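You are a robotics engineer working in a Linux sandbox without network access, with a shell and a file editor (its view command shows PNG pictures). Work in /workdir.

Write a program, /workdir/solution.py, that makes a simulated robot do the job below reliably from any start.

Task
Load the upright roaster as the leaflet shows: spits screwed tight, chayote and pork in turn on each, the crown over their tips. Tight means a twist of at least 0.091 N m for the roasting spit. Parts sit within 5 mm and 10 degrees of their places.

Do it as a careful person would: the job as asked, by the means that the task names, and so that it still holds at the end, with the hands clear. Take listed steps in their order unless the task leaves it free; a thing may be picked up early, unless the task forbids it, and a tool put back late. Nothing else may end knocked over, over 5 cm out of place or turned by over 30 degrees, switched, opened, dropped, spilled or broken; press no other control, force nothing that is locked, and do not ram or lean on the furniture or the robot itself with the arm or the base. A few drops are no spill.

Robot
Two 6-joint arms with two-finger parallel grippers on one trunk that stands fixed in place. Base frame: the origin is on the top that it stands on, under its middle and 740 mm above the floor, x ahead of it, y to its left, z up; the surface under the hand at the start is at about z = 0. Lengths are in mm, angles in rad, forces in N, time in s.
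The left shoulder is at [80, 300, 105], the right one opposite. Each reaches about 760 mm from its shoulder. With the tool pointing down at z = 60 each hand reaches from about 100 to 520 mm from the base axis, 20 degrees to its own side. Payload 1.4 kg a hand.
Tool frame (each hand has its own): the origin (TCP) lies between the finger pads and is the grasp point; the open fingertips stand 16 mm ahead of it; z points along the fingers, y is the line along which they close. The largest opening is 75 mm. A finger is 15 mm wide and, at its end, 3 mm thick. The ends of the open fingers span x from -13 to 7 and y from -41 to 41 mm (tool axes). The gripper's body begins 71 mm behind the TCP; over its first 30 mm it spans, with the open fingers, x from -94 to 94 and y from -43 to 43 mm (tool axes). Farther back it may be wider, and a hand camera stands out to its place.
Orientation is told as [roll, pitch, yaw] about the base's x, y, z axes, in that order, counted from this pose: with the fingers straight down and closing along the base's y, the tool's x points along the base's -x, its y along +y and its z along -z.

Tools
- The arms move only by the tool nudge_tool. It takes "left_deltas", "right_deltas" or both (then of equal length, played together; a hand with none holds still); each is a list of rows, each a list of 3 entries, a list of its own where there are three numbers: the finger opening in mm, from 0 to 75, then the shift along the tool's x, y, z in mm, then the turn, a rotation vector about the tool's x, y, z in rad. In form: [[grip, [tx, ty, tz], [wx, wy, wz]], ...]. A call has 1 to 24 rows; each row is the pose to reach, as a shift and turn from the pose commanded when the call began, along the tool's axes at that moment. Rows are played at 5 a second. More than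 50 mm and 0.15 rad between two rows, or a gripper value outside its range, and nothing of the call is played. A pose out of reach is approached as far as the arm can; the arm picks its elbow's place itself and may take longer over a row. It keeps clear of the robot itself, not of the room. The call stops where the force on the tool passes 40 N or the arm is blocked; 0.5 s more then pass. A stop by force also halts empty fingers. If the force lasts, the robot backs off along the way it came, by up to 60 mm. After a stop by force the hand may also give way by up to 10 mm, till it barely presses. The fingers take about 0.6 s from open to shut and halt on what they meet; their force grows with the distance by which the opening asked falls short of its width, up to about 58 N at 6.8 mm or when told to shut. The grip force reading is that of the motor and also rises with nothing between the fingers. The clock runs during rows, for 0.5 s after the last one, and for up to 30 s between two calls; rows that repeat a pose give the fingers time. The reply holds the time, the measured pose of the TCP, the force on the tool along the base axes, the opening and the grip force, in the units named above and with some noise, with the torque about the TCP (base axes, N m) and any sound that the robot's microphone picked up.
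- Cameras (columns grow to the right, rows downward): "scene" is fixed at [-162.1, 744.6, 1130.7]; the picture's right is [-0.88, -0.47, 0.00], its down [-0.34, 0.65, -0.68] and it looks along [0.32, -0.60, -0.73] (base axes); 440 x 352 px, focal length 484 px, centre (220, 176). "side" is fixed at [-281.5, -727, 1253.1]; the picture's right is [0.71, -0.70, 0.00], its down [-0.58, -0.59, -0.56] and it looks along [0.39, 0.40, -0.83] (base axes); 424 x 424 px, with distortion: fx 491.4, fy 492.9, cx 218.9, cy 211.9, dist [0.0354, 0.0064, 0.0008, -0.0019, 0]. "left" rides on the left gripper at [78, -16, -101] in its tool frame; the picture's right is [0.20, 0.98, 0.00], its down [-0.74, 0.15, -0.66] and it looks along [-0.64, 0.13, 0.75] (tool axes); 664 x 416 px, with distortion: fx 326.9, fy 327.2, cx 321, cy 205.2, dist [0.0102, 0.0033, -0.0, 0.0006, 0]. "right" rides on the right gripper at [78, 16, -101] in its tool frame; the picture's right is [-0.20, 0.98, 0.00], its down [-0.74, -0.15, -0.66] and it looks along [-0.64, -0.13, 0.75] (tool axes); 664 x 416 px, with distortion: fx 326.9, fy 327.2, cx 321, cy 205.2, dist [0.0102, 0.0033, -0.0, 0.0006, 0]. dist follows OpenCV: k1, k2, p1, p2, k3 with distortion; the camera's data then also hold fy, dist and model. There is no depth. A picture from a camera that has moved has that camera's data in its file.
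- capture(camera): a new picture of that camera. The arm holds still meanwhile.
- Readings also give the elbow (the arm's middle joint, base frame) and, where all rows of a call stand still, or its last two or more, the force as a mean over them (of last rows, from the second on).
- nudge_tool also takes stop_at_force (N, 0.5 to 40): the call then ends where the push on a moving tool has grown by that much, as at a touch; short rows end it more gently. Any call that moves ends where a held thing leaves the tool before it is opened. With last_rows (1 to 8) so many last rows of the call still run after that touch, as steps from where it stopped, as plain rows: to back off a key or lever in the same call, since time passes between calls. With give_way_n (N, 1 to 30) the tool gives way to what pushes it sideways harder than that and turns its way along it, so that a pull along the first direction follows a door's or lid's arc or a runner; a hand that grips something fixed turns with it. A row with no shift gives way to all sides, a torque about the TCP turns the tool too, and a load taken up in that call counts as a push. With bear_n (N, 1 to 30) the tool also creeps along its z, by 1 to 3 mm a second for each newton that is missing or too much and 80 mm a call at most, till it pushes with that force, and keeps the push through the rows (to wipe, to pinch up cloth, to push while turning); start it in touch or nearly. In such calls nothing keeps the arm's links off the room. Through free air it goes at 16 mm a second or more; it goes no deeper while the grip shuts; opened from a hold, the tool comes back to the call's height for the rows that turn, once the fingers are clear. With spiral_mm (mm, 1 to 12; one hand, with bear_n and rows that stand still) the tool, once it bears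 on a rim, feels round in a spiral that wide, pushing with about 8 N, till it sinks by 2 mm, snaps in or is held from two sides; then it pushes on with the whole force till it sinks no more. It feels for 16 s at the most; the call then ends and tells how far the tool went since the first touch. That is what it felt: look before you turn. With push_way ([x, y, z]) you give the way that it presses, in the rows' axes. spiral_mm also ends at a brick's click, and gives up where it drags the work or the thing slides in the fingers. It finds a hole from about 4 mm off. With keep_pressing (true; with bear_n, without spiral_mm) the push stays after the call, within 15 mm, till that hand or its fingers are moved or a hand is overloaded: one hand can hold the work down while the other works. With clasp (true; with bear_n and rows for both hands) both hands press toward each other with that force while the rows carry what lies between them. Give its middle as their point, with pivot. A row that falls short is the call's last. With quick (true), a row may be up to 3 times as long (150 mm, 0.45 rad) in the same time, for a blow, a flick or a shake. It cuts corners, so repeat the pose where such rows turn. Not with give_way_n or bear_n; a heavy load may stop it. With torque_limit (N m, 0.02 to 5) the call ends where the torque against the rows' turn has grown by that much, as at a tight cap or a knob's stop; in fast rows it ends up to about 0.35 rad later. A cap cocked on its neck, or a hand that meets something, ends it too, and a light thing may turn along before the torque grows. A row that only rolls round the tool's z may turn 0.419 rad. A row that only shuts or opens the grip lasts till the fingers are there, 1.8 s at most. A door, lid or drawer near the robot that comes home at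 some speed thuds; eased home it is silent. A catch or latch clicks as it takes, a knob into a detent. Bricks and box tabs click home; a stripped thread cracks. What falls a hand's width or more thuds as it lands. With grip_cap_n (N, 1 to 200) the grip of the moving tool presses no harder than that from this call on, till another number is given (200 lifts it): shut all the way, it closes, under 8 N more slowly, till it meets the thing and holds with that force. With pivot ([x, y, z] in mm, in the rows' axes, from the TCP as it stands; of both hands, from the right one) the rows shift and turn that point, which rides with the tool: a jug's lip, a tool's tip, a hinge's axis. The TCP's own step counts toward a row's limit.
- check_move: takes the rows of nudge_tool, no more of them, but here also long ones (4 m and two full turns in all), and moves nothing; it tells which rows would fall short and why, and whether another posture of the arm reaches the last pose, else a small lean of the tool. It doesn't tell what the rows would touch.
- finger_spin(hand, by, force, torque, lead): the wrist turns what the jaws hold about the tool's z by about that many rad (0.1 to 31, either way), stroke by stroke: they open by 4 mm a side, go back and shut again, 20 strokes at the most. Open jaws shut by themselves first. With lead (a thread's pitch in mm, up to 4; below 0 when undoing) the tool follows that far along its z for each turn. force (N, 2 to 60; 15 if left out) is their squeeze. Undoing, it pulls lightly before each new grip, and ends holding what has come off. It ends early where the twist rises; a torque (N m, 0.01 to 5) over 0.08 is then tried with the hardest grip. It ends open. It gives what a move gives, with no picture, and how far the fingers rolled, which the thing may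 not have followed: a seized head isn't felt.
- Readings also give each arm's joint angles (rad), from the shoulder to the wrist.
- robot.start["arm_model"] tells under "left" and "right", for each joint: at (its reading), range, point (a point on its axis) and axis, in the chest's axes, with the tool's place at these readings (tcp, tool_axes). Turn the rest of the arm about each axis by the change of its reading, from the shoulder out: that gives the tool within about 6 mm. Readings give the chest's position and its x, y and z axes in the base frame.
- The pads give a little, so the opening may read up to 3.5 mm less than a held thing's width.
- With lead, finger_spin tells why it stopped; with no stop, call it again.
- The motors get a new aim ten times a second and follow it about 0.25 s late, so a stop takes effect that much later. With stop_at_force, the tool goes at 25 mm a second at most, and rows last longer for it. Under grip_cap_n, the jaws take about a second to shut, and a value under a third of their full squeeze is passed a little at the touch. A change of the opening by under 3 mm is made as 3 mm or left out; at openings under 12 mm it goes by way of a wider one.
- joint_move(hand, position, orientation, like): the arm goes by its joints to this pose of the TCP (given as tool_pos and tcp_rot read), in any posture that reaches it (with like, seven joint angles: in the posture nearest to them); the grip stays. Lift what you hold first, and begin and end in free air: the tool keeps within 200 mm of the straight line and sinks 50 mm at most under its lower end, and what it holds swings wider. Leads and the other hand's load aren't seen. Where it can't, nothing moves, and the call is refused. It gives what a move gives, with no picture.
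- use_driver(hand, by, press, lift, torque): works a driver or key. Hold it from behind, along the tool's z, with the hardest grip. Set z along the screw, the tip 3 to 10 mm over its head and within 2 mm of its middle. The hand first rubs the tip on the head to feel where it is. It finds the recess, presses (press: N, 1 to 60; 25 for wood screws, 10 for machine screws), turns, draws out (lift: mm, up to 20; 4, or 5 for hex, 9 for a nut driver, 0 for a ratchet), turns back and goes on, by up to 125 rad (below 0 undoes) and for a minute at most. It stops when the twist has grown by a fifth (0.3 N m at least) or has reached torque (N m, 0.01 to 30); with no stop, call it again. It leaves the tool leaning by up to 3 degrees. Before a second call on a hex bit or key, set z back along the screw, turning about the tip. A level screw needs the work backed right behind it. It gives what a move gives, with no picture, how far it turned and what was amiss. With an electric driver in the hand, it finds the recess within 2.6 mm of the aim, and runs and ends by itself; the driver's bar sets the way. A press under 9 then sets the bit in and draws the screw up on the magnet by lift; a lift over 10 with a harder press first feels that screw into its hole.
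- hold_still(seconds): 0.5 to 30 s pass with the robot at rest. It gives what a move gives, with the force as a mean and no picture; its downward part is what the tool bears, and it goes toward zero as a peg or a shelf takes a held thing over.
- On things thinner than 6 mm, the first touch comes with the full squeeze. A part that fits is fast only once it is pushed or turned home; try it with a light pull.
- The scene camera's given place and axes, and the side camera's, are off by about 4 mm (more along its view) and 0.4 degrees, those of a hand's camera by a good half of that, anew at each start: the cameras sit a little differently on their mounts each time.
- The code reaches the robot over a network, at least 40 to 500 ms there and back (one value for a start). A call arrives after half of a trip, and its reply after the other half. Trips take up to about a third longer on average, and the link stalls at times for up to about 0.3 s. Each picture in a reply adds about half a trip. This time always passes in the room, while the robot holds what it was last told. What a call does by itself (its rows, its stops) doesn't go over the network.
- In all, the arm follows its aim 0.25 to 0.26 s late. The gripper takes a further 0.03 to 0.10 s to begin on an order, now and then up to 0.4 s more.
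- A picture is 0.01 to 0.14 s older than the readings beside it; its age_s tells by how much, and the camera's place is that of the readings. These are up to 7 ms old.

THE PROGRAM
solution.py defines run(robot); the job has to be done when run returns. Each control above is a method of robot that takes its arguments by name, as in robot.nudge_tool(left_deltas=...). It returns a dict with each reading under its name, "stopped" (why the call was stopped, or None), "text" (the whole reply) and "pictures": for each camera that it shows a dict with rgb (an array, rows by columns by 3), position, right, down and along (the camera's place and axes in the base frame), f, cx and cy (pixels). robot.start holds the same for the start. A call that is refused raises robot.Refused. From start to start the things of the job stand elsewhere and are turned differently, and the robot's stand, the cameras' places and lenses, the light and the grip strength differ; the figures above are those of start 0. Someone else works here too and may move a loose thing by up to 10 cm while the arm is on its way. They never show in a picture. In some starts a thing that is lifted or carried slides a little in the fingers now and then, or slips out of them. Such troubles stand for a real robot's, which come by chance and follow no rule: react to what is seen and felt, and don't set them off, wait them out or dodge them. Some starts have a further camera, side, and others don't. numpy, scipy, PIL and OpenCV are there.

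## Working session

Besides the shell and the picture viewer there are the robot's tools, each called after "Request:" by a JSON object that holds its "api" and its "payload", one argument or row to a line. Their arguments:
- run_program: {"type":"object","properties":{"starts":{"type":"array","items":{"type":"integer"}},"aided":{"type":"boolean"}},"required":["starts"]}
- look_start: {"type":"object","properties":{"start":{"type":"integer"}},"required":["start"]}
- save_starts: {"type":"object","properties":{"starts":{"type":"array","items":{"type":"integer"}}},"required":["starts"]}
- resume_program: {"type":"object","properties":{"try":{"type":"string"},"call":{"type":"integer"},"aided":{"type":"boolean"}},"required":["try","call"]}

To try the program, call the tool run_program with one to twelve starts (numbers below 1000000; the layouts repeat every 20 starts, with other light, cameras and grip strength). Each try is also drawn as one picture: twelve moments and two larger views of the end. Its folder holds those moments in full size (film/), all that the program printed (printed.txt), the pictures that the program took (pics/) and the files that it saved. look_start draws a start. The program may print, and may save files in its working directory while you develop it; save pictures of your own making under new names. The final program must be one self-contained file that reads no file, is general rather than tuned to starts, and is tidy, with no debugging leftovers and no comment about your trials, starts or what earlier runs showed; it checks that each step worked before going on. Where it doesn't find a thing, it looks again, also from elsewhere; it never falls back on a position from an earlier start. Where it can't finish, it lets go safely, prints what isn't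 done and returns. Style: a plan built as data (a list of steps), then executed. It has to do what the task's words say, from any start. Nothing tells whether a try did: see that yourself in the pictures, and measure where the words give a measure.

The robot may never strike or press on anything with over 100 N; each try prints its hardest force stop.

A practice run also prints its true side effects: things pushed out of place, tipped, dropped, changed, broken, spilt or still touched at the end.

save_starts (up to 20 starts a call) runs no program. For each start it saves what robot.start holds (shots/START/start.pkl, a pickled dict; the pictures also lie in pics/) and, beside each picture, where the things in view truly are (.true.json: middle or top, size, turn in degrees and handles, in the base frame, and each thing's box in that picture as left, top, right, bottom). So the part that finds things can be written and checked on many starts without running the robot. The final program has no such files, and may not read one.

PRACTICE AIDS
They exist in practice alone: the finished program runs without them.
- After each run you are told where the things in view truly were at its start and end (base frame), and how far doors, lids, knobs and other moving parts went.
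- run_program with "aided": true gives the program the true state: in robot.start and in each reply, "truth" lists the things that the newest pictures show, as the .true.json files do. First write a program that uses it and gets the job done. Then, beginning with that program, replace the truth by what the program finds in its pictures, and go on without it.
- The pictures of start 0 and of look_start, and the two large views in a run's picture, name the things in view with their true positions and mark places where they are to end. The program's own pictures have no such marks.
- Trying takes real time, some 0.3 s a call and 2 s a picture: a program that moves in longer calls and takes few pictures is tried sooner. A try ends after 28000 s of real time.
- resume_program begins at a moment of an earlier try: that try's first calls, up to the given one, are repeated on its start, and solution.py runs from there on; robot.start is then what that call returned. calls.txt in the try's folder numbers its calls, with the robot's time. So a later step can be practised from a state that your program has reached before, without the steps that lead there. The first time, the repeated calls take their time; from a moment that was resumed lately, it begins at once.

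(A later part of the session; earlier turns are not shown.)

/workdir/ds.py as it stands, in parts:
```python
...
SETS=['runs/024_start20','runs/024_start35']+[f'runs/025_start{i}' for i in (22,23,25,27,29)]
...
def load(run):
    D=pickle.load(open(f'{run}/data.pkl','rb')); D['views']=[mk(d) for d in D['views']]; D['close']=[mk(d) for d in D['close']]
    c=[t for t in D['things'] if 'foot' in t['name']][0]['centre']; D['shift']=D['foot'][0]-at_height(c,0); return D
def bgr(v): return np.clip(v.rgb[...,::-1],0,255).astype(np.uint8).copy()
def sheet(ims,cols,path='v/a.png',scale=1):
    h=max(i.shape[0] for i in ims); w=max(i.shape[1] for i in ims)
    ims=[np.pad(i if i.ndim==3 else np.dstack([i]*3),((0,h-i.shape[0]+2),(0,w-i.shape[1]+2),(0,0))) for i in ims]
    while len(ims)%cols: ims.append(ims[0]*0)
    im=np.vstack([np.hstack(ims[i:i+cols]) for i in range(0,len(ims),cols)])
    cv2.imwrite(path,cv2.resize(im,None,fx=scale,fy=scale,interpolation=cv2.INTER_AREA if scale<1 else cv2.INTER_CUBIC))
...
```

```bash
cd /workdir; cat src/d_foot.py src/e_room.py
```

```text
# ---------------------------------------------------------------- the foot
BLUE = 0.22


class Foot:
    def __init__(self, centre, yaw=None):
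        self.centre, self.yaw = at_height(centre, 0), yaw

    def studs(self, z=0.0):
        return self.centre + STUD_CIRCLE * heading(self.yaw + np.arange(3) * 120 * DEG) + z * Z


def find_foot(view):
    """The middle of the blue dish, from the circle that its outline makes at the rim's height; or None.

    A circle that comes out too wide or too narrow tells how far off the camera's height is.
    """
    best, most = None, 0.3
    chance = np.random.default_rng(0)
    for patch in blobs(opened(view.blue - view.red > BLUE), 150)[:4]:
        uv = outline(patch)
        points = view.on_plane(uv[view.shows(uv, 3)], RIM_Z)[:, :2]
        if len(points) < 30:
            continue
        terms = np.column_stack([2 * points, np.ones(len(points))])
        for _ in range(80):
            near = chance.choice(len(points), 3, replace=False)
            for _ in range(2):
                *centre, rest = np.linalg.lstsq(terms[near], norm(points[near]) ** 2, rcond=None)[0]
                radius = np.sqrt(max(rest + norm(centre) ** 2, 0))
                near = np.abs(norm(points - centre) - radius) < 2.5 + 1 / view.scale(at_height(centre, 0))
            if not (0.8 < radius / FOOT_R < 1.25 and 120 < centre[0] < 560 and abs(centre[1]) < 600):
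                continue
            arc = len(np.unique(np.floor(bearing(points[near] - centre) / (5 * DEG)))) / 72
            inside = view.project(circle(at_height(centre, RIM_Z), 0.75 * radius))
            if arc > most and view.sample(np.float32(patch), inside[view.shows(inside)]).sum() > 12:
                best, most = view.pos + (at_height(centre, RIM_Z) - view.pos) * FOOT_R / radius - RIM_Z * Z, arc
    return best


def stud_pixels(view, origin):
    """Middles of the small patches that aren't blue on the dish's floor."""
    middle = origin + (FLOOR_Z + STUD_H / 2) * Z
    floor = np.zeros(view.grey.shape, np.uint8)
    cv2.fillConvexPoly(floor, np.int32(view.project(circle(middle, STUD_CIRCLE + 20))), 1)
    floor = (floor > 0) & (view.free > 0)
    if floor.sum() < 200:
        return np.zeros((0, 2))
    blueness = view.blue - view.red
    dull = floor & (blueness < 0.55 * np.percentile(blueness[floor], 20))
    inner = cv2.erode(np.uint8(floor), np.ones((3, 3)), borderValue=0) > 0
    whole = view.scale(middle) ** 2 * 6 * STUD_H
    found = np.reshape([centroid(p) for p in blobs(dull, 0.15 * whole) if p.sum() < 2.5 * whole and inner[p].all()], (-1, 2))
    return found[np.abs(apart(view.on_plane(found, middle[2]), middle) - STUD_CIRCLE) < 8]


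def sight_foot(view, origin, yaw=None, bare=True, prior=(2.5 * DEG, 12.0)):
    """Fit the dish to a picture, tilt and height left free.

    Gives (origin, axes, information) of the dish in the picture's frame, or None.
    """
    ring = heading(np.arange(120) * 3 * DEG)
    sigma = np.array([prior[0], prior[0], 10.0, 30.0, 30.0, prior[1]]) / 0.7
    x, studs, model = np.zeros(6), np.zeros((0, 2)), np.zeros((0, 3))

    def pixels(points, x):
        return view.project(origin + x[3:] + points @ rot(x[:3] * [1, 1, 0]).T)

    rim = FOOT_R * ring + RIM_Z * Z
    blueness, excess = view.blue - view.red, view.rgb[..., 2] - view.rgb[..., 0]
    for reach in (8 * view.scale(origin) + 3, 6.0, 3.5, 2.5):
        uv = pixels(rim, x)
        normals = outward(uv)
        found, good = view.edges(excess, uv, normals, reach, 3)
        good &= (view.sample(blueness, found - 2.5 * normals) > BLUE) & (view.sample(blueness, found + 4 * normals) < BLUE)
        if good.sum() < 25:
            return None
        if bare and reach < 3:
            studs = stud_pixels(view, origin + x[3:])
            angles = bearing(view.on_plane(studs, origin[2] + x[5] + FLOOR_Z + STUD_H / 2) - origin - x[3:])
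            if len(studs):
                seen = np.angle(np.exp(3j * angles).sum()) / 3
                yaw = seen if yaw is None else yaw + wrap(seen - yaw, 120 * DEG)
                keep = np.abs(wrap(angles - yaw, 120 * DEG)) < 8 * DEG
                studs, angles = studs[keep], angles[keep]
                model = STUD_CIRCLE * heading(angles - wrap(angles - yaw, 120 * DEG)) + (FLOOR_Z + STUD_H / 2) * Z

        def residuals(x):
            across = np.sum((pixels(rim[good], x) - found[good]) * normals[good], 1)
            return np.concatenate([across, (pixels(model @ rot(x[2] * Z).T, x) - studs).ravel()])

        x, r, information = robust_fit(residuals, x, [1e-4] * 3 + [0.02] * 3, sigma, soft=max(0.6, reach / 5))
    if np.sum(np.abs(r[:good.sum()]) < 1) < max(22, 0.6 * good.sum()):
        return None
    return dict(origin=origin + x[3:], axes=rot(x[:3] * [1, 1, 0]) @ rot((x[2] + (yaw or 0)) * Z), information=information, studs=len(studs),
                rim=int(good.sum()), spread=float(np.median(np.abs(r))))


def table_gain(view, centre):
    """Colour gains that make the table round the dish grey."""
    uv = view.project(np.concatenate([circle(at_height(centre, 0), FOOT_R + d, n=90) for d in (18, 26, 34)]))
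    uv = uv[view.shows(uv)]
    plain = np.abs(view.sample(view.blue - view.red, uv)) < 0.16
    return neutral_gain(view.sample(view.raw, uv[plain])) if plain.sum() > 30 else view.gain


def fingertip_pixels(arm, views):
    """Where the two open fingertips show, from the brightest that each pixel was in several pictures."""
    bright = np.max([v.grey / np.median(v.grey[v.free > 0]) for v in views], 0).astype(np.float32)
    pos, axes = arm.seat
    tips, found = np.array([[6.3, side * (views[0].gap / 2 + 1.7), TIP_Z] for side in (-1, 1)]), []
    for u, v in np.int32(views[0].pixel((tips - pos) @ axes)):
        window = cv2.resize(bright[v - 25:v + 35, u - 30:u + 30], None, fx=4, fy=4, interpolation=cv2.INTER_CUBIC)
        dark = window < 0.5 * (np.percentile(window[:60], 30) + np.percentile(window[160:], 8))
        patches = [p for p in blobs(opened(dark, 5), 800) if p[-1].any()]
        if not patches:
            return tips[:0], np.zeros((0, 2))
        rows, columns = np.nonzero(patches[0])
        top = rows <= rows.min() + 8
        found.append([(columns[top].mean() + 0.5) / 4 - 0.5 + u - 30, rows.min() / 4 - 0.5 + v - 25])
    return tips, np.array(found)


def calibrate(arm, sightings, foot):
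    """Fit the arm's errors and its camera's seat to several sightings of the dish. Gives the dish and the misfit.

    The first arm tells where the dish is; the second is placed so that it agrees.
    """
    play = np.array([0.1, 0.08, 0.08, 0.12, 0.15, 0.4]) * DEG
    tips, tip_pixels = fingertip_pixels(arm, [view for view, _ in sightings])
    q = np.array([view.q for view, _ in sightings])
    home = arm.nominal.solve(at_height(arm.nominal.base, 130) + 340 * X, DOWN)[0]
    local, whiten = [], []
    for view, s in sightings:
        local.append((view.axes.T @ (s["origin"] - view.pos), view.axes.T @ s["axes"]))
        _, _, axes, points = arm.chain.links(view.q)
        jac = np.concatenate([axes, np.cross(axes, s["origin"] - points)], 1).T * play
        spread = np.linalg.inv(s["information"] + np.diag([1, 1, 1e-3, 1e-4, 1e-4, 1e-4])) * 0.7 ** 2
        whiten.append(np.linalg.inv(np.linalg.cholesky(spread + jac @ jac.T + np.diag([1e-6] * 3 + [0.1] * 3))))
    origins, frames = (np.array(a) for a in zip(*local))
    first = foot.yaw is None
    yaw = bearing(sightings[0][1]["axes"][:, 0])
    yaw = yaw if first else yaw + wrap(foot.yaw - yaw, 120 * DEG)
    sigma = np.concatenate([np.array([1.5, 1, 1, 3, 2, 3, 1, 1]) * DEG, [2.5, 2.5, 3] if first else [15, 15, 3],
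                            [2.0] * 3, [0.2 * DEG] * 3, [50, 50, 1] if first else [0.05, 0.05, 1e-4]])
    mean = np.concatenate([np.zeros(17), foot.centre[:2], [yaw]])

    def residuals(x):
        arm.chain = arm.nominal.bent(x[:6], x[6:8], x[8:11], home)
        arm.seat = arm.nominal_seat[0] + x[11:14], arm.nominal_seat[1] @ rot(x[14:17])
        pos, axes = arm.camera(*arm.chain.pose(q))
        turns = rotvec(axes @ frames @ rot(-x[19] * Z))
        errors = np.concatenate([turns, pos + np.einsum("nij,nj->ni", axes, origins) - at_height(x[17:19], 0)], 1)
        seat = (arm.lens.pixel((tips - arm.seat[0]) @ arm.seat[1]) - tip_pixels).ravel() / 0.5
        return np.concatenate([np.einsum("nij,nj->ni", whiten, errors).ravel(), seat])

    x = mean
    for soft in (100.0, 10.0, 2.5):
        x, r, _ = robust_fit(residuals, x, np.minimum(sigma / 300, 0.01), sigma, mean, soft=soft)
    return Foot(x[17:19], x[19]) if first else foot, float(np.sqrt(np.mean(np.minimum(r ** 2, 25))))


# ---------------------------------------------------------------- keeping clear
def balls(centres, radius):
    centres = np.reshape(centres, (-1, 3))
    return np.column_stack([centres, np.broadcast_to(radius, len(centres))])


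class Room:
    """What the hands must keep clear of: balls round the things and the robot, the table and the leaflet."""

    LEAFLET_LEAN = 28 * DEG

    def __init__(self, arms):
        self.arms, self.foot, self.things, self.leaflet = arms, None, [], None
        self.posts = np.concatenate([balls(np.outer(np.arange(0, 500, 40), Z), 55.0)] + [
            balls(at_height(arm.chain.base, 0) + np.outer([20, 60, 100], Z), 48.0) for arm in arms])

    def other(self, arm):
        return self.arms[arm is self.arms[0]]

    def obstacles(self, arm, but=()):
        found = [self.posts, self.other(arm).body()]
        if self.foot is not None and self.foot not in but:
            found.append(balls(circle(self.foot.centre + 15 * Z, FOOT_R - 6, n=60), 8.0))
        return np.concatenate(found + [thing.balls() for thing in self.things if thing not in but])

    def mask_robot(self, arm, view):
        """Strike the robot's own parts from a picture."""
        for *centre, radius in np.concatenate([self.posts, arm.body(hand=False), self.other(arm).body()]):
            rim = (circle(np.array(centre), radius, unit(centre - view.pos), 16) - view.pos) @ view.axes
            if rim[:, 2].min() > 10:
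                cv2.fillConvexPoly(view.free, np.int32(view.pixel(rim)), 0)

    def off_leaflet(self, points):
        if self.leaflet is None:
            return np.full(points.shape[:-1], np.inf)
        edge, back, half = self.leaflet
        d = points - edge
        ahead = d[..., 2] * np.sin(self.LEAFLET_LEAN) - d @ back * np.cos(self.LEAFLET_LEAN)
        return np.maximum(ahead, np.abs(d @ np.cross(Z, back)) - half)

    def clearance(self, arm, q, gap=None, load=None, but=(), ground=BOARD_Z):
        """For each posture, the least distance of the hand and its load from everything else."""
        p, axes, joint_axes, joints = arm.chain.links(np.atleast_2d(q))
        load = arm.load if load is None else load
        parts = fingers(max(arm.gap, arm.opening) if gap is None else gap) + [SLIDE, CAMERA, BRACKET, WRIST]
        corners = p[:, None] + np.concatenate(parts) @ np.swapaxes(axes, 1, 2)
        least = np.minimum(corners[..., 2] - ground, self.off_leaflet(corners)).min(1)
        motor = joints[:, 4, None] + 55 * joint_axes[:, 4, None] * [[-1], [1]]
        least = np.minimum(least, self.off_leaflet(motor).min(1) - 45)
        others = self.obstacles(arm, but)
        upper = joints[:, 1, None] + (joints[:, 2] - joints[:, 1])[:, None] * np.linspace(0.15, 1, 5)[:, None]
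        local = (np.concatenate([np.broadcast_to(others[:, :3], (len(p), len(others), 3)), upper], 1) - p[:, None]) @ axes
        radii = np.broadcast_to(np.concatenate([others[:, 3], np.full(5, 34.0)]), local.shape[:2])
        near = np.nonzero(norm(local - [0, 0, -50]) - radii < 170)
        local, radii, gaps = local[near], radii[near], np.full(len(near[0]), np.inf)
        for part in parts:
            faces = np.unique(ConvexHull(part).equations.round(4), axis=0)
            box = norm(np.maximum(0, np.maximum(part.min(0) - local, local - part.max(0))))
            inside = (local @ faces[:, :3].T + faces[:, 3]).max(1)
            gaps = np.minimum(gaps, np.where(inside > 0, np.maximum(inside, box), inside))
        if len(load):
            gaps = np.minimum(gaps, (norm(local[:, None] - load[:, :3]) - load[:, 3]).min(1))
            held = p[:, None] + load[:, :3] @ np.swapaxes(axes, 1, 2)
            least = np.minimum(least, (np.minimum(held[..., 2] - ground, self.off_leaflet(held)) - load[:, 3]).min(1))
        np.minimum.at(least, near[0], gaps - radii)
        return np.minimum(least, 40.0)

    def raised(self, arm, q, rise):
        """A posture above another, the tool swung outward as far as the wrist needs."""
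        p, axes = arm.chain.pose(q)
        out = heading(bearing(p - arm.chain.base))
        swings = rot(np.outer(np.arange(0, 50, 6) * DEG, np.cross(out, Z)))
        postures, slack = arm.chain.solve(p + rise * Z, swings @ axes, q)
        return postures[np.argmax(slack > 0.01)] if rise > 0 and slack.max() > 0.01 else q

    def detours(self, arm, start, goal):
        """Ways from one posture to another: straight, then ever higher, then by random postures on the way."""
        yield []
        heights = arm.chain.pose(np.array([start, goal]))[0][:, 2]
        chance = np.random.default_rng(0)
        for level in (50, 80, 110, 150, 190, 240):
            ends = [self.raised(arm, q, max(level - z, 0)) for q, z in zip((start, goal), heights)]
            yield ends
        for level in (0, 80, 130, 190) * 40:
            ends = [self.raised(arm, q, max(level - z, 0)) for q, z in zip((start, goal), heights)]
            middles = (ends[0] + ends[1]) / 2 + chance.normal(0, 0.35, (30, 6))
            middles = middles[arm.chain.slack(middles) > 0.03]
            if len(middles):
                yield [ends[0], middles[np.argmax(self.clearance(arm, middles))], ends[1]]

    def route(self, arm, goal, but=(), margin=16.0):
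        """Postures that lead to a goal, as low as is safe."""
        start = arm.q
        ends = self.clearance(arm, [start, goal], but=but) - 1.5
        best, most = None, -np.inf
        for between in self.detours(arm, start, goal):
            way = [start, *between, goal]
            path = np.concatenate([np.linspace(a, b, 2 + int(np.abs(b - a).max() / 0.025)) for a, b in zip(way, way[1:])])
            p = arm.chain.pose(path)[0]
            gone = np.cumsum(norm(np.diff(p, axis=0, prepend=p[:1])))
            wanted = np.minimum(margin, np.minimum(ends[0] + 0.1 * gone, ends[1] + 0.1 * (gone[-1] - gone)))
            spare = np.min(self.clearance(arm, path, but=but) - wanted)
            if spare >= 0:
                return [*between, goal]
            if spare > most:
                best, most = [*between, goal], spare
        if most < -0.5 * margin:
            raise Trouble(f"no clear way for the {arm.name} hand")
        return best

    def travel(self, arm, goal, but=()):
        arm.sag = np.zeros(6)
        ended = arm.follow(self.route(arm, goal, but) + [goal] * 2)
        if ended == "blocked":
            raise Trouble(f"the {arm.name} hand was stopped on its way")
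        return ended
```

```bash
cd /workdir; cat src/f_cal.py src/g_job.py ds.py collect.py exp.py t16.py
```

```text
# ---------------------------------------------------------------- where to look from
def viewpoints(room, arm, target, distance, count=1500, lowest=100.0, seed=0):
    """Random safe postures that show a target in the upper middle of the hand's picture."""
    chance = np.random.default_rng(seed)
    out = bearing(target - arm.chain.base)
    axes = rot(out * Z) @ tool_axes(0, chance.uniform(-25, 45, count) * DEG, chance.uniform(-30, 30, count) * DEG)
    axes = axes @ rot(chance.uniform(-110, 110, (count, 1)) * DEG * Z)
    seat, lens = arm.camera(np.zeros(3), axes)
    uv = arm.lens.centre * [1, 0.56] + chance.uniform(-1, 1, (count, 2)) * [90, 15]
    rays = np.einsum("nij,nj->ni", lens, arm.lens.ray(uv) @ arm.lens.axes)
    p = target - rays * chance.uniform(*distance, (count, 1)) - seat
    keep = (rays[:, 2] < -0.5) & (p[:, 2] > lowest) & (apart(p, arm.chain.base) > 120)
    q, slack = arm.chain.solve(p[keep], axes[keep])
    q = q[(slack > 0.05) & (np.abs(q[:, 0]) < 105 * DEG)]
    return q[room.clearance(arm, q, ground=lowest - TIP_Z - 30) > 25] if len(q) else q


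def in_sight(room, arm, q, points, margin=25):
    """For each posture, how many pixels to the millimetre each point would get; 0 where it wouldn't show."""
    eyes, lenses = arm.camera(*arm.chain.pose(q))
    free = cv2.erode(arm.finger_mask(arm.opening), np.ones((margin, margin), np.uint8), borderValue=0)
    standing = np.concatenate([room.posts, room.other(arm).body()])
    grades = np.zeros((len(q), len(points)))
    for grade, eye, lens, links in zip(grades, eyes, lenses, arm.body(q, hand=False)):
        local = (points - eye) @ lens
        shown = np.nonzero((arm.lens.sample(free, arm.lens.pixel(local)) > 0) & (local[:, 2] > 50))[0]
        rays, blocks = unit(points[shown] - eye), np.concatenate([standing, links])
        along = np.clip(rays @ (blocks[:, :3] - eye).T, 0, norm(local[shown])[:, None])
        hidden = (norm(blocks[:, :3] - eye) ** 2 - 2 * along * (rays @ (blocks[:, :3] - eye).T) + along ** 2 < blocks[:, 3] ** 2).any(1)
        grade[shown] = ~hidden * arm.lens.focal[0] / norm(local[shown]) * np.maximum(-rays[:, 2], 0)
    return grades


def tour(postures, first):
    """An order that makes a short way through some postures."""
    left, way = list(postures), [first]
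    while left:
        way.append(left.pop(int(np.argmin((np.abs(np.array(left) - way[-1]) * [2, 1, 1, 1, 1, 1]).max(1)))))
    return way[1:]


def spread_out(postures, count):
    """Some of the postures, as unlike each other as can be."""
    weights = np.array([2, 1, 1, 1.5, 1.5, 0.6])
    chosen = [postures[np.argmin(norm((postures - postures.mean(0)) * weights))]]
    while len(chosen) < min(count, len(postures)):
        chosen.append(postures[np.argmax(norm((postures[:, None] - chosen) * weights).min(1))])
    return chosen


def covering(room, arm, cells, wanted, most, seed=0):
    """Postures whose pictures together show each cell of the table as often as wanted."""
    chance = np.random.default_rng(seed)
    targets = cells[chance.choice(len(cells), 24)]
    pool = np.concatenate([viewpoints(room, arm, t, (240, 400), 250, 110, seed + i) for i, t in enumerate(targets)])
    worth = np.clip((in_sight(room, arm, pool, cells) - 0.4) / 0.3, 0, 1)
    chosen, missing = [], np.array(wanted, float)
    while len(chosen) < most and len(pool):
        gains = np.minimum(worth, missing) @ (missing + 0.2)
        best = np.argmax(gains)
        if gains[best] < 12:
            break
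        chosen.append(pool[best])
        missing = np.maximum(missing - worth[best], 0)
        worth[np.abs(pool - pool[best]).max(1) < 0.35] = 0
    return chosen


# ---------------------------------------------------------------- taking bearings
class Scout:
    """Finds the roaster, calibrates the arms on it and keeps track of what lies where."""

    def __init__(self, robot):
        self.link = Link(robot)
        self.arms = [Arm(self.link, name) for name in HANDS]
        self.room = Room(self.arms)
        self.views = []

    def park(self, arm):
        place, axes = arm.chain.base * [1, 1, 0] + [130, arm.side * 190, 150], tool_axes(arm.side * 55 * DEG, 15 * DEG)
        if norm(arm.pose()[0] - place) > 20:
            self.room.travel(arm, arm.chain.solve(place, axes)[0])

    def use(self, arm):
        """Give one arm the table to itself."""
        self.park(self.room.other(arm))
        return arm

    def look_from(self, arm, q):
        self.room.travel(arm, q)
        view = arm.look()
        self.room.mask_robot(arm, view)
        return view

    def find_roaster(self):
        for arm in self.arms:
            self.park(arm)
        centre = find_foot(View(self.link.picture("scene")))
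        for arm, swing in [(arm, swing) for swing in (-40, -15, -60) for arm in self.arms]:
            if centre is None:
                axes = tool_axes(arm.side * swing * DEG, 12 * DEG)
                place = at_height(arm.chain.base + 230 * heading(arm.side * swing * DEG), 170)
                centre = find_foot(self.look_from(self.use(arm), arm.chain.solve(place, axes)[0]))
        if centre is None:
            raise Trouble("the roaster's foot is nowhere to be seen")
        self.room.foot = Foot(centre)
        self.room.leaflet = (self.room.foot.centre + (FOOT_R + 25) * X, X, np.inf)

    def calibrate(self, arm):
        """Look at the foot from unlike postures, and fit the arm's errors to the pictures."""
        foot = self.room.foot
        pool = viewpoints(self.room, self.use(arm), foot.centre + 15 * Z, (230, 440), lowest=100, seed=len(self.views))
        pool = pool[(in_sight(self.room, arm, pool, foot.centre + circle(RIM_Z * Z, 70, n=8)) > 0).all(1)]
        if len(pool) < 10:
            raise Trouble(f"the {arm.name} hand can't get a view of the foot")
        views = [self.look_from(arm, q) for q in tour(spread_out(pool, 10), arm.q)]
        seen = [(view, centre) for view in views if (centre := find_foot(view)) is not None]
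        if len(seen) < 4:
            raise Trouble("the foot is not where it was")
        arm.gain = np.median([table_gain(view, centre) for view, centre in seen], 0)
        for view in views:
            view.gain = arm.gain
            view.shed()
        sightings, yaw = [], None
        for view, centre in seen:
            sighting = sight_foot(view, centre, yaw)
            if sighting and sighting["studs"] >= 2:
                sightings.append((view, sighting))
                yaw = bearing(sighting["axes"][:, 0])
        if len(sightings) < 4:
            raise Trouble("the foot's studs don't show")
        self.room.foot, misfit = calibrate(arm, sightings, foot)
        for view in views:
            arm.place(view)
            view.shed()
        self.views += views
        return misfit, len(sightings)

    def survey(self, arm, wanted=2.0):
        """Photograph this arm's half of the table."""
        foot = self.room.foot.centre
        cells = np.mgrid[110:600:25, foot[1] - 575:foot[1] + 576:25, BOARD_Z:BOARD_Z + 1].reshape(3, -1).T
        behind = (cells[:, 0] > foot[0] + 150) & (np.abs(cells[:, 1] - foot[1]) < 170)
        cells = cells[(cells[:, 1] * arm.side > -30) & (apart(cells, foot) > 90) & (apart(cells, arm.chain.base) > 75) & ~behind]
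        for q in tour(covering(self.room, self.use(arm), cells, np.full(len(cells), wanted), 13, len(self.views)), arm.q):
            self.views.append(self.look_from(arm, q))


import pickle,sys,time,glob
from lib import *
np.set_printoptions(precision=2,suppress=True,linewidth=170)
SETS=['runs/024_start20','runs/024_start35']+[f'runs/025_start{i}' for i in (22,23,25,27,29)]
def mk(d):
    v=View.__new__(View); v.raw=d['rgb']
    for k in ('pos','axes','focal','centre','dist','free','tool','gain'): setattr(v,k,d[k])
    return v
def load(run):
    D=pickle.load(open(f'{run}/data.pkl','rb')); D['views']=[mk(d) for d in D['views']]; D['close']=[mk(d) for d in D['close']]
    c=[t for t in D['things'] if 'foot' in t['name']][0]['centre']; D['shift']=D['foot'][0]-at_height(c,0); return D
def bgr(v): return np.clip(v.rgb[...,::-1],0,255).astype(np.uint8).copy()
def sheet(ims,cols,path='v/a.png',scale=1):
    h=max(i.shape[0] for i in ims); w=max(i.shape[1] for i in ims)
    ims=[np.pad(i if i.ndim==3 else np.dstack([i]*3),((0,h-i.shape[0]+2),(0,w-i.shape[1]+2),(0,0))) for i in ims]
    while len(ims)%cols: ims.append(ims[0]*0)
    im=np.vstack([np.hstack(ims[i:i+cols]) for i in range(0,len(ims),cols)])
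    cv2.imwrite(path,cv2.resize(im,None,fx=scale,fy=scale,interpolation=cv2.INTER_AREA if scale<1 else cv2.INTER_CUBIC))
def crop(v,p,mm=70,px=200,draw=()):
    u=v.project(p); k=px/(2*mm*v.scale(p)); M=np.array([[k,0,px/2-k*u[0]],[0,k,px/2-k*u[1]]])
    im=cv2.warpAffine(bgr(v),M,(px,px),flags=cv2.INTER_CUBIC)
    for pts,col in draw:
        for a in v.project(np.reshape(pts,(-1,3)))@M[:,:2].T+M[:,2]:
            if 0<=a[0]<px-1 and 0<=a[1]<px-1: im[int(a[1]+.5),int(a[0]+.5)]=col
    return im
import sys; sys.path.insert(0,'/workdir')
from exp import *
@guarded
def run(robot):
    S=Scout(robot); S.find_roaster(); T0={}
    print('foot',S.room.foot.centre,truth(robot.start,'foot')[0]['centre'] if truth(robot.start,'foot') else None)
    order=S.arms if S.room.foot.centre[1]>0 else S.arms[::-1]
    close=[]
    for arm in order:
        print(arm.name,S.calibrate(arm),(arm.nominal.at-arm.chain.at)/DEG,S.room.foot.centre)
        S.survey(arm)
        things={}
        for n,k,o in robot.log:
            for t in o.get('truth',[]): things[(t['name'],)+tuple(np.round(np.array(t['centre'][:2])/8))]=t
        things=list(things.values())
        S.room.things=[T(balls(t['centre'],60 if 'spit' in t['name'] or 'crown' in t['name'] else 25)*[1,1,0,1]+[0,0,-15 if 'spit' in t['name'] or 'crown' in t['name'] else 15,0]) for t in things if 'foot' not in t['name']]
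        mine=[t for t in things if t['centre'][1]*arm.side>-60]
        rings=sorted([t for t in mine if 'round' in t['name']],key=lambda t:-t['tilt'])[:3]
        old=S.room.leaflet; S.room.leaflet=(np.array([520,S.room.foot.centre[1],0]),X,240)
        Q=[]
        for t in [t for t in mine if 'spit' in t['name'] or 'crown' in t['name']]+rings:
            pool=viewpoints(S.room,arm,np.array(t['centre']),(170,230),800,65)
            if len(pool)>2:
                g=in_sight(S.room,arm,pool,np.array([t['centre']]))[:,0]; pool=pool[g>=np.percentile(g,60)]
                Q+=spread_out(pool,1 if 'round' in t['name'] else 2)
        for q in tour(Q,arm.q): close.append(S.look_from(arm,q))
        S.park(arm); S.room.leaflet=old
    def slim(v): return dict(rgb=v.raw.astype(np.uint8),pos=v.pos,axes=v.axes,focal=v.focal,centre=v.centre,dist=v.dist,free=v.free,gain=v.gain,tool=v.tool,q=v.q)
    pickle.dump(dict(views=[slim(v) for v in S.views],close=[slim(v) for v in close],things=things,foot=(S.room.foot.centre,S.room.foot.yaw),
        cal=[(a.chain,a.seat,0,a.gain) for a in S.arms]),open('data.pkl','wb'))
    print(len(S.views),len(close),len(things),'t',S.link.reading['time'])
    robot.log=[(n,k,{a:b for a,b in o.items() if a!='pictures' or n=='start'}) for n,k,o in robot.log]
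"""helpers for experiments"""
import pickle,sys,time
from lib import *
np.set_printoptions(precision=2,suppress=True,linewidth=170)
class Rec:
    def __init__(s,robot):
        s.r=robot; s.start=robot.start; s.Refused=robot.Refused; s.log=[('start',{},robot.start)]
    def __getattr__(s,n):
        def f(**k):
            o=getattr(s.r,n)(**k); s.log.append((n,k,o)); return o
        return f
    def save(s): pickle.dump(s.log,open('log.pkl','wb'))
def show(arm,tag=''):
    p,a=arm.pose(); r=arm.link.reading
    print(tag,'t%.0f'%r['time'],'p',p,'F',arm.force,'T',arm.read('ft_torque'),'gap',arm.gap,arm.read('finger_force'),r['stopped'] or '')
def guarded(f):
    def run(robot):
        rb=Rec(robot)
        try: f(rb)
        except Exception:
            import traceback; traceback.print_exc(file=sys.stdout)
        rb.save()
    return run
def truth(st,name): return [t for t in st['truth'] if name in t['name']]
class T:
    def __init__(s,b): s.b=b
    def balls(s): return s.b
def park(room,arm):
    q,_=arm.solve(np.array([190,arm.side*490,150.]),tool_axes(arm.side*55*DEG,15*DEG)); room.travel(arm,q,settle=False)
def calib(room,arm,c,n=8,fix=True):
    room.foot=Foot(c); room.leaflet=(np.array([520,c[1],0]),X,240)
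    Q=viewpoints(room,arm,at_height(c,15),(332,115),(260,400),lowest=110); print('viewpoints',len(Q))
    V=[]
    for q in spread_out(Q,arm.q,n):
        room.travel(arm,q); V.append(arm.look())
    cs=[find_foot(v) for v in V]
    arm.gain=np.median([table_gain(v,c) for v,c in zip(V,cs) if c is not None],0)
    S=[];yaw=None
    for v,c1 in zip(V,cs):
        if c1 is None: continue
        v.balance(arm.gain); s=sight_foot(v,c1,yaw)
        if s and s['studs']>=2: S.append((v,s)); yaw=bearing(s['axes'][:,0])
    f,rms=calibrate(arm,S,Foot(c),1.0 if fix else 15.)
    print(arm.name,len(S),arm.offset/DEG,arm.mount_shift,arm.mount_turn/DEG,f.centre,'%.1f %.2f'%(f.yaw/DEG,rms))
    room.foot=f
    return f
def resume(robot,run,state='state.pkl',hand='left'):
    L0=pickle.load(open(f'/workdir/runs/{run}/log.pkl','rb'))
    st=dict(L0[0][2]); now=dict(robot.start); robot.start=st
    link=Link(robot); A={h:Arm(link,h) for h in HANDS}; link.reading.update({k:v for k,v in now.items() if k!='pictures'})
    a=A[hand]; a.offset,a.mount_shift,a.mount_turn,a.gain,f,A['left'].aim,A['right'].aim=pickle.load(open(f'/workdir/runs/{run}/{state}','rb'))
    room=Room(); room.foot=f; room.leaflet=(np.array([520,f.centre[1],0]),X,240)
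    a.opening=a.gap
    return link,A['left'],A['right'],room,L0
def watch(R,tgt,cam,yaw=(.8,2.2)):
    rng=np.random.default_rng(0); n=4000
    a=tool_axes(rng.uniform(*yaw,n),rng.uniform(0,1.2,n),rng.uniform(-.3,.3,n)); cp,ca=R.camera(np.zeros(3),a)
    p=cam-cp; qq,rm=R.solve(p,a); sc=np.where((rm>.05)&(p[:,2]>70),(ca@unit([0,-.35,1]))@unit(tgt-cam),-1); i=sc.argmax()
    R.follow([qq[i]])
from ds import *
ims=[]
for run in SETS[:6]:
    D=load(run); c=D['foot'][0]
    G=np.moveaxis(np.mgrid[80:640:2,c[1]-600:c[1]+600:2,10:11][...,0],0,-1).astype(float)
    acc=np.zeros(G.shape); W=np.zeros(G.shape[:2])+1e-9
    for v in D['views']:
        uv=v.project(G); d=G-v.pos; w=v.shows(uv)*((-d[...,2]/norm(d))*327/norm(d))**4*((d@v.axes[:,2])>30)
        acc+=w[...,None]*v.sample(v.rgb,uv); W+=w; v.shed()
    ims.append(np.clip(acc/W[...,None],0,255).astype(np.uint8)[::-1,::-1,::-1])
sheet(ims,3)
```

```bash
cd /workdir; ls runs | tail -30; python3 t16.py; python3 -c "
from ds import *
for r in SETS:
    D=load(r); print(r,len(D['views']),len(D['close']),len(D['things']),D['shift'])
for t in D['things']: print(t)
"
```

```text
007_start4
008_start4
009_start4
010_start4
011_start4
012_start4
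013_start4
014_start4
015_start4
016_start4
017_start4
018_start4
019_start11
019_start4
020_start20
020_start24
021_start20
022_start20
023_start20
024_start20
024_start35
025_start21
025_start22
025_start23
025_start24
025_start25
025_start26
025_start27
025_start28
025_start29
runs/024_start20 42 12 16 [ 1.52 -0.67  0.  ]
runs/024_start35 39 14 16 [2.88 1.07 0.  ]
runs/025_start22 44 12 16 [ 1.54 -1.24  0.  ]
runs/025_start23 43 12 16 [2.41 2.57 0.  ]
runs/025_start25 45 16 17 [0.49 0.42 0.  ]
runs/025_start27 43 12 17 [-0.49  0.21  0.  ]
runs/025_start29 43 12 16 [2.43 1.22 0.  ]
{'name': 'roaster foot', 'centre': [344.0, -145.0, 11.0], 'size': [196.0, 196.0, 22.0], 'yaw': -90.0, 'tilt': 0, 'foot_top_z': [0.0, 22.0]}
{'name': 'chayote round', 'centre': [221.0, 44.0, 19.0], 'size': [41.0, 39.0, 17.0], 'yaw': 17.0, 'tilt': 0, 'foot_top_z': [10.0, 27.0]}
{'name': 'pork round', 'centre': [208.0, -284.0, 16.0], 'size': [41.0, 39.0, 17.0], 'yaw': -70.0, 'tilt': 27, 'foot_top_z': [-3.0, 36.0]}
{'name': 'chayote round', 'centre': [313.0, -7.0, 16.0], 'size': [41.0, 39.0, 17.0], 'yaw': 13.0, 'tilt': 24, 'foot_top_z': [-1.0, 33.0]}
{'name': 'pork round', 'centre': [353.0, -372.0, 19.0], 'size': [41.0, 39.0, 17.0], 'yaw': -177.0, 'tilt': 0, 'foot_top_z': [10.0, 27.0]}
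{'name': 'chayote round', 'centre': [301.0, 275.0, 19.0], 'size': [41.0, 39.0, 17.0], 'yaw': -94.0, 'tilt': 0, 'foot_top_z': [10.0, 27.0]}
{'name': 'pork round', 'centre': [299.0, -433.0, 19.0], 'size': [41.0, 39.0, 17.0], 'yaw': -98.0, 'tilt': 0, 'foot_top_z': [10.0, 27.0]}
{'name': 'chayote round', 'centre': [285.0, 119.0, 19.0], 'size': [41.0, 39.0, 17.0], 'yaw': -127.0, 'tilt': 0, 'foot_top_z': [10.0, 27.0]}
{'name': 'pork round', 'centre': [340.0, -515.0, 19.0], 'size': [41.0, 39.0, 17.0], 'yaw': -115.0, 'tilt': 0, 'foot_top_z': [10.0, 27.0]}
{'name': 'chayote round', 'centre': [149.0, 168.0, 9.0], 'size': [41.0, 39.0, 17.0], 'yaw': 78.0, 'tilt': 0, 'foot_top_z': [0.0, 17.0]}
{'name': 'pork round', 'centre': [258.0, -554.0, 19.0], 'size': [41.0, 39.0, 17.0], 'yaw': -146.0, 'tilt': 0, 'foot_top_z': [10.0, 27.0]}
{'name': 'chayote round', 'centre': [215.0, 267.0, 19.0], 'size': [41.0, 39.0, 17.0], 'yaw': -105.0, 'tilt': 0, 'foot_top_z': [10.0, 27.0]}
{'name': 'pork round', 'centre': [432.0, -545.0, 19.0], 'size': [41.0, 39.0, 17.0], 'yaw': 158.0, 'tilt': 0, 'foot_top_z': [10.0, 27.0]}
{'name': 'roaster crown', 'centre': [452.0, -410.0, 25.0], 'size': [114.0, 102.0, 30.0], 'yaw': -90.0, 'tilt': 0, 'foot_top_z': [10.0, 40.0]}
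{'name': 'roasting spit', 'centre': [519.0, 173.0, 18.0], 'size': [28.0, 28.0, 112.0], 'yaw': 16.0, 'tilt': 100, 'foot_top_z': [-8.0, 43.0]}
{'name': 'roasting spit', 'centre': [360.0, 347.0, 10.0], 'size': [28.0, 28.0, 112.0], 'yaw': 144.0, 'tilt': 97, 'foot_top_z': [-15.0, 34.0]}
```

View /workdir/v/a.png

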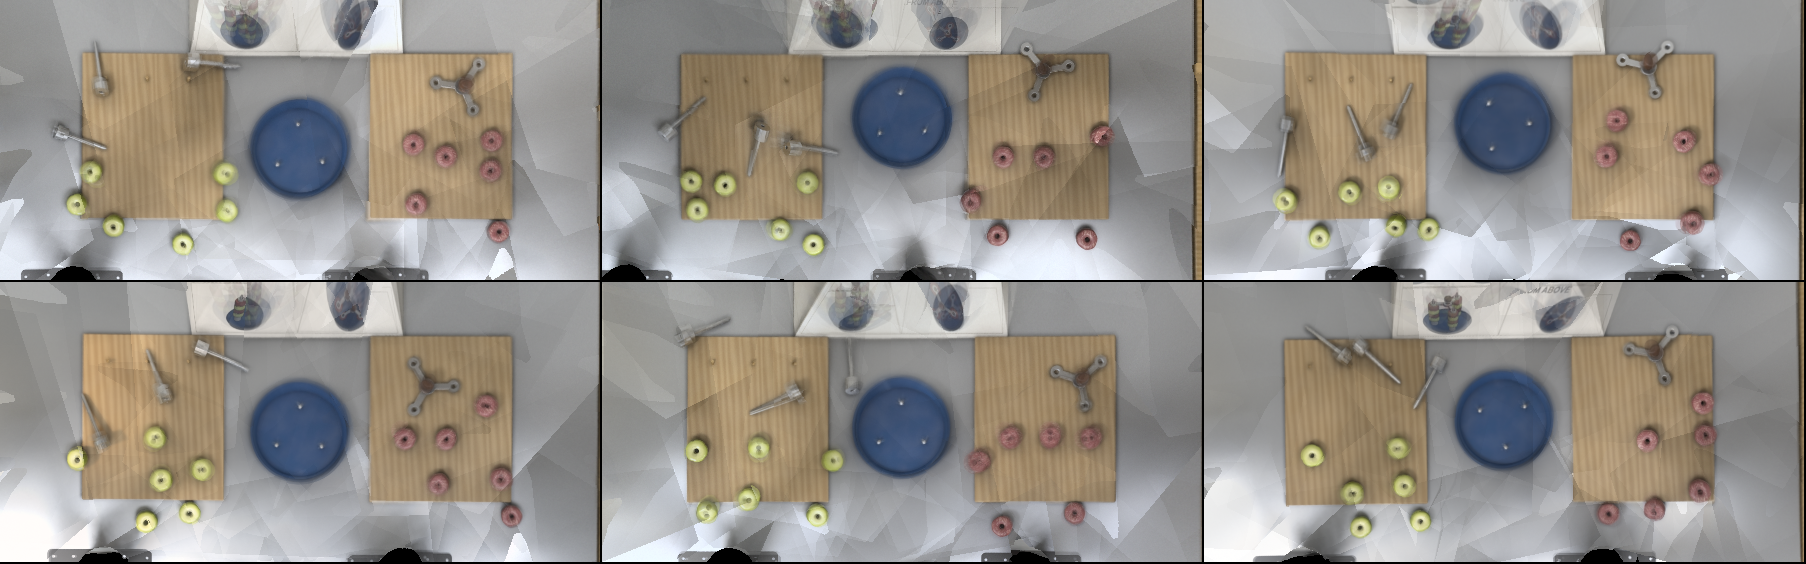

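```bash
cd /workdir; cat > t17.py <<'E'
from ds import *
ims=[]
for run in SETS[:4]:
    D=load(run)
    ims+=[bgr(v) for v in D['close'][:3]]
sheet(ims,3)
E
python3 t17.py
```

```text
(no output)
```

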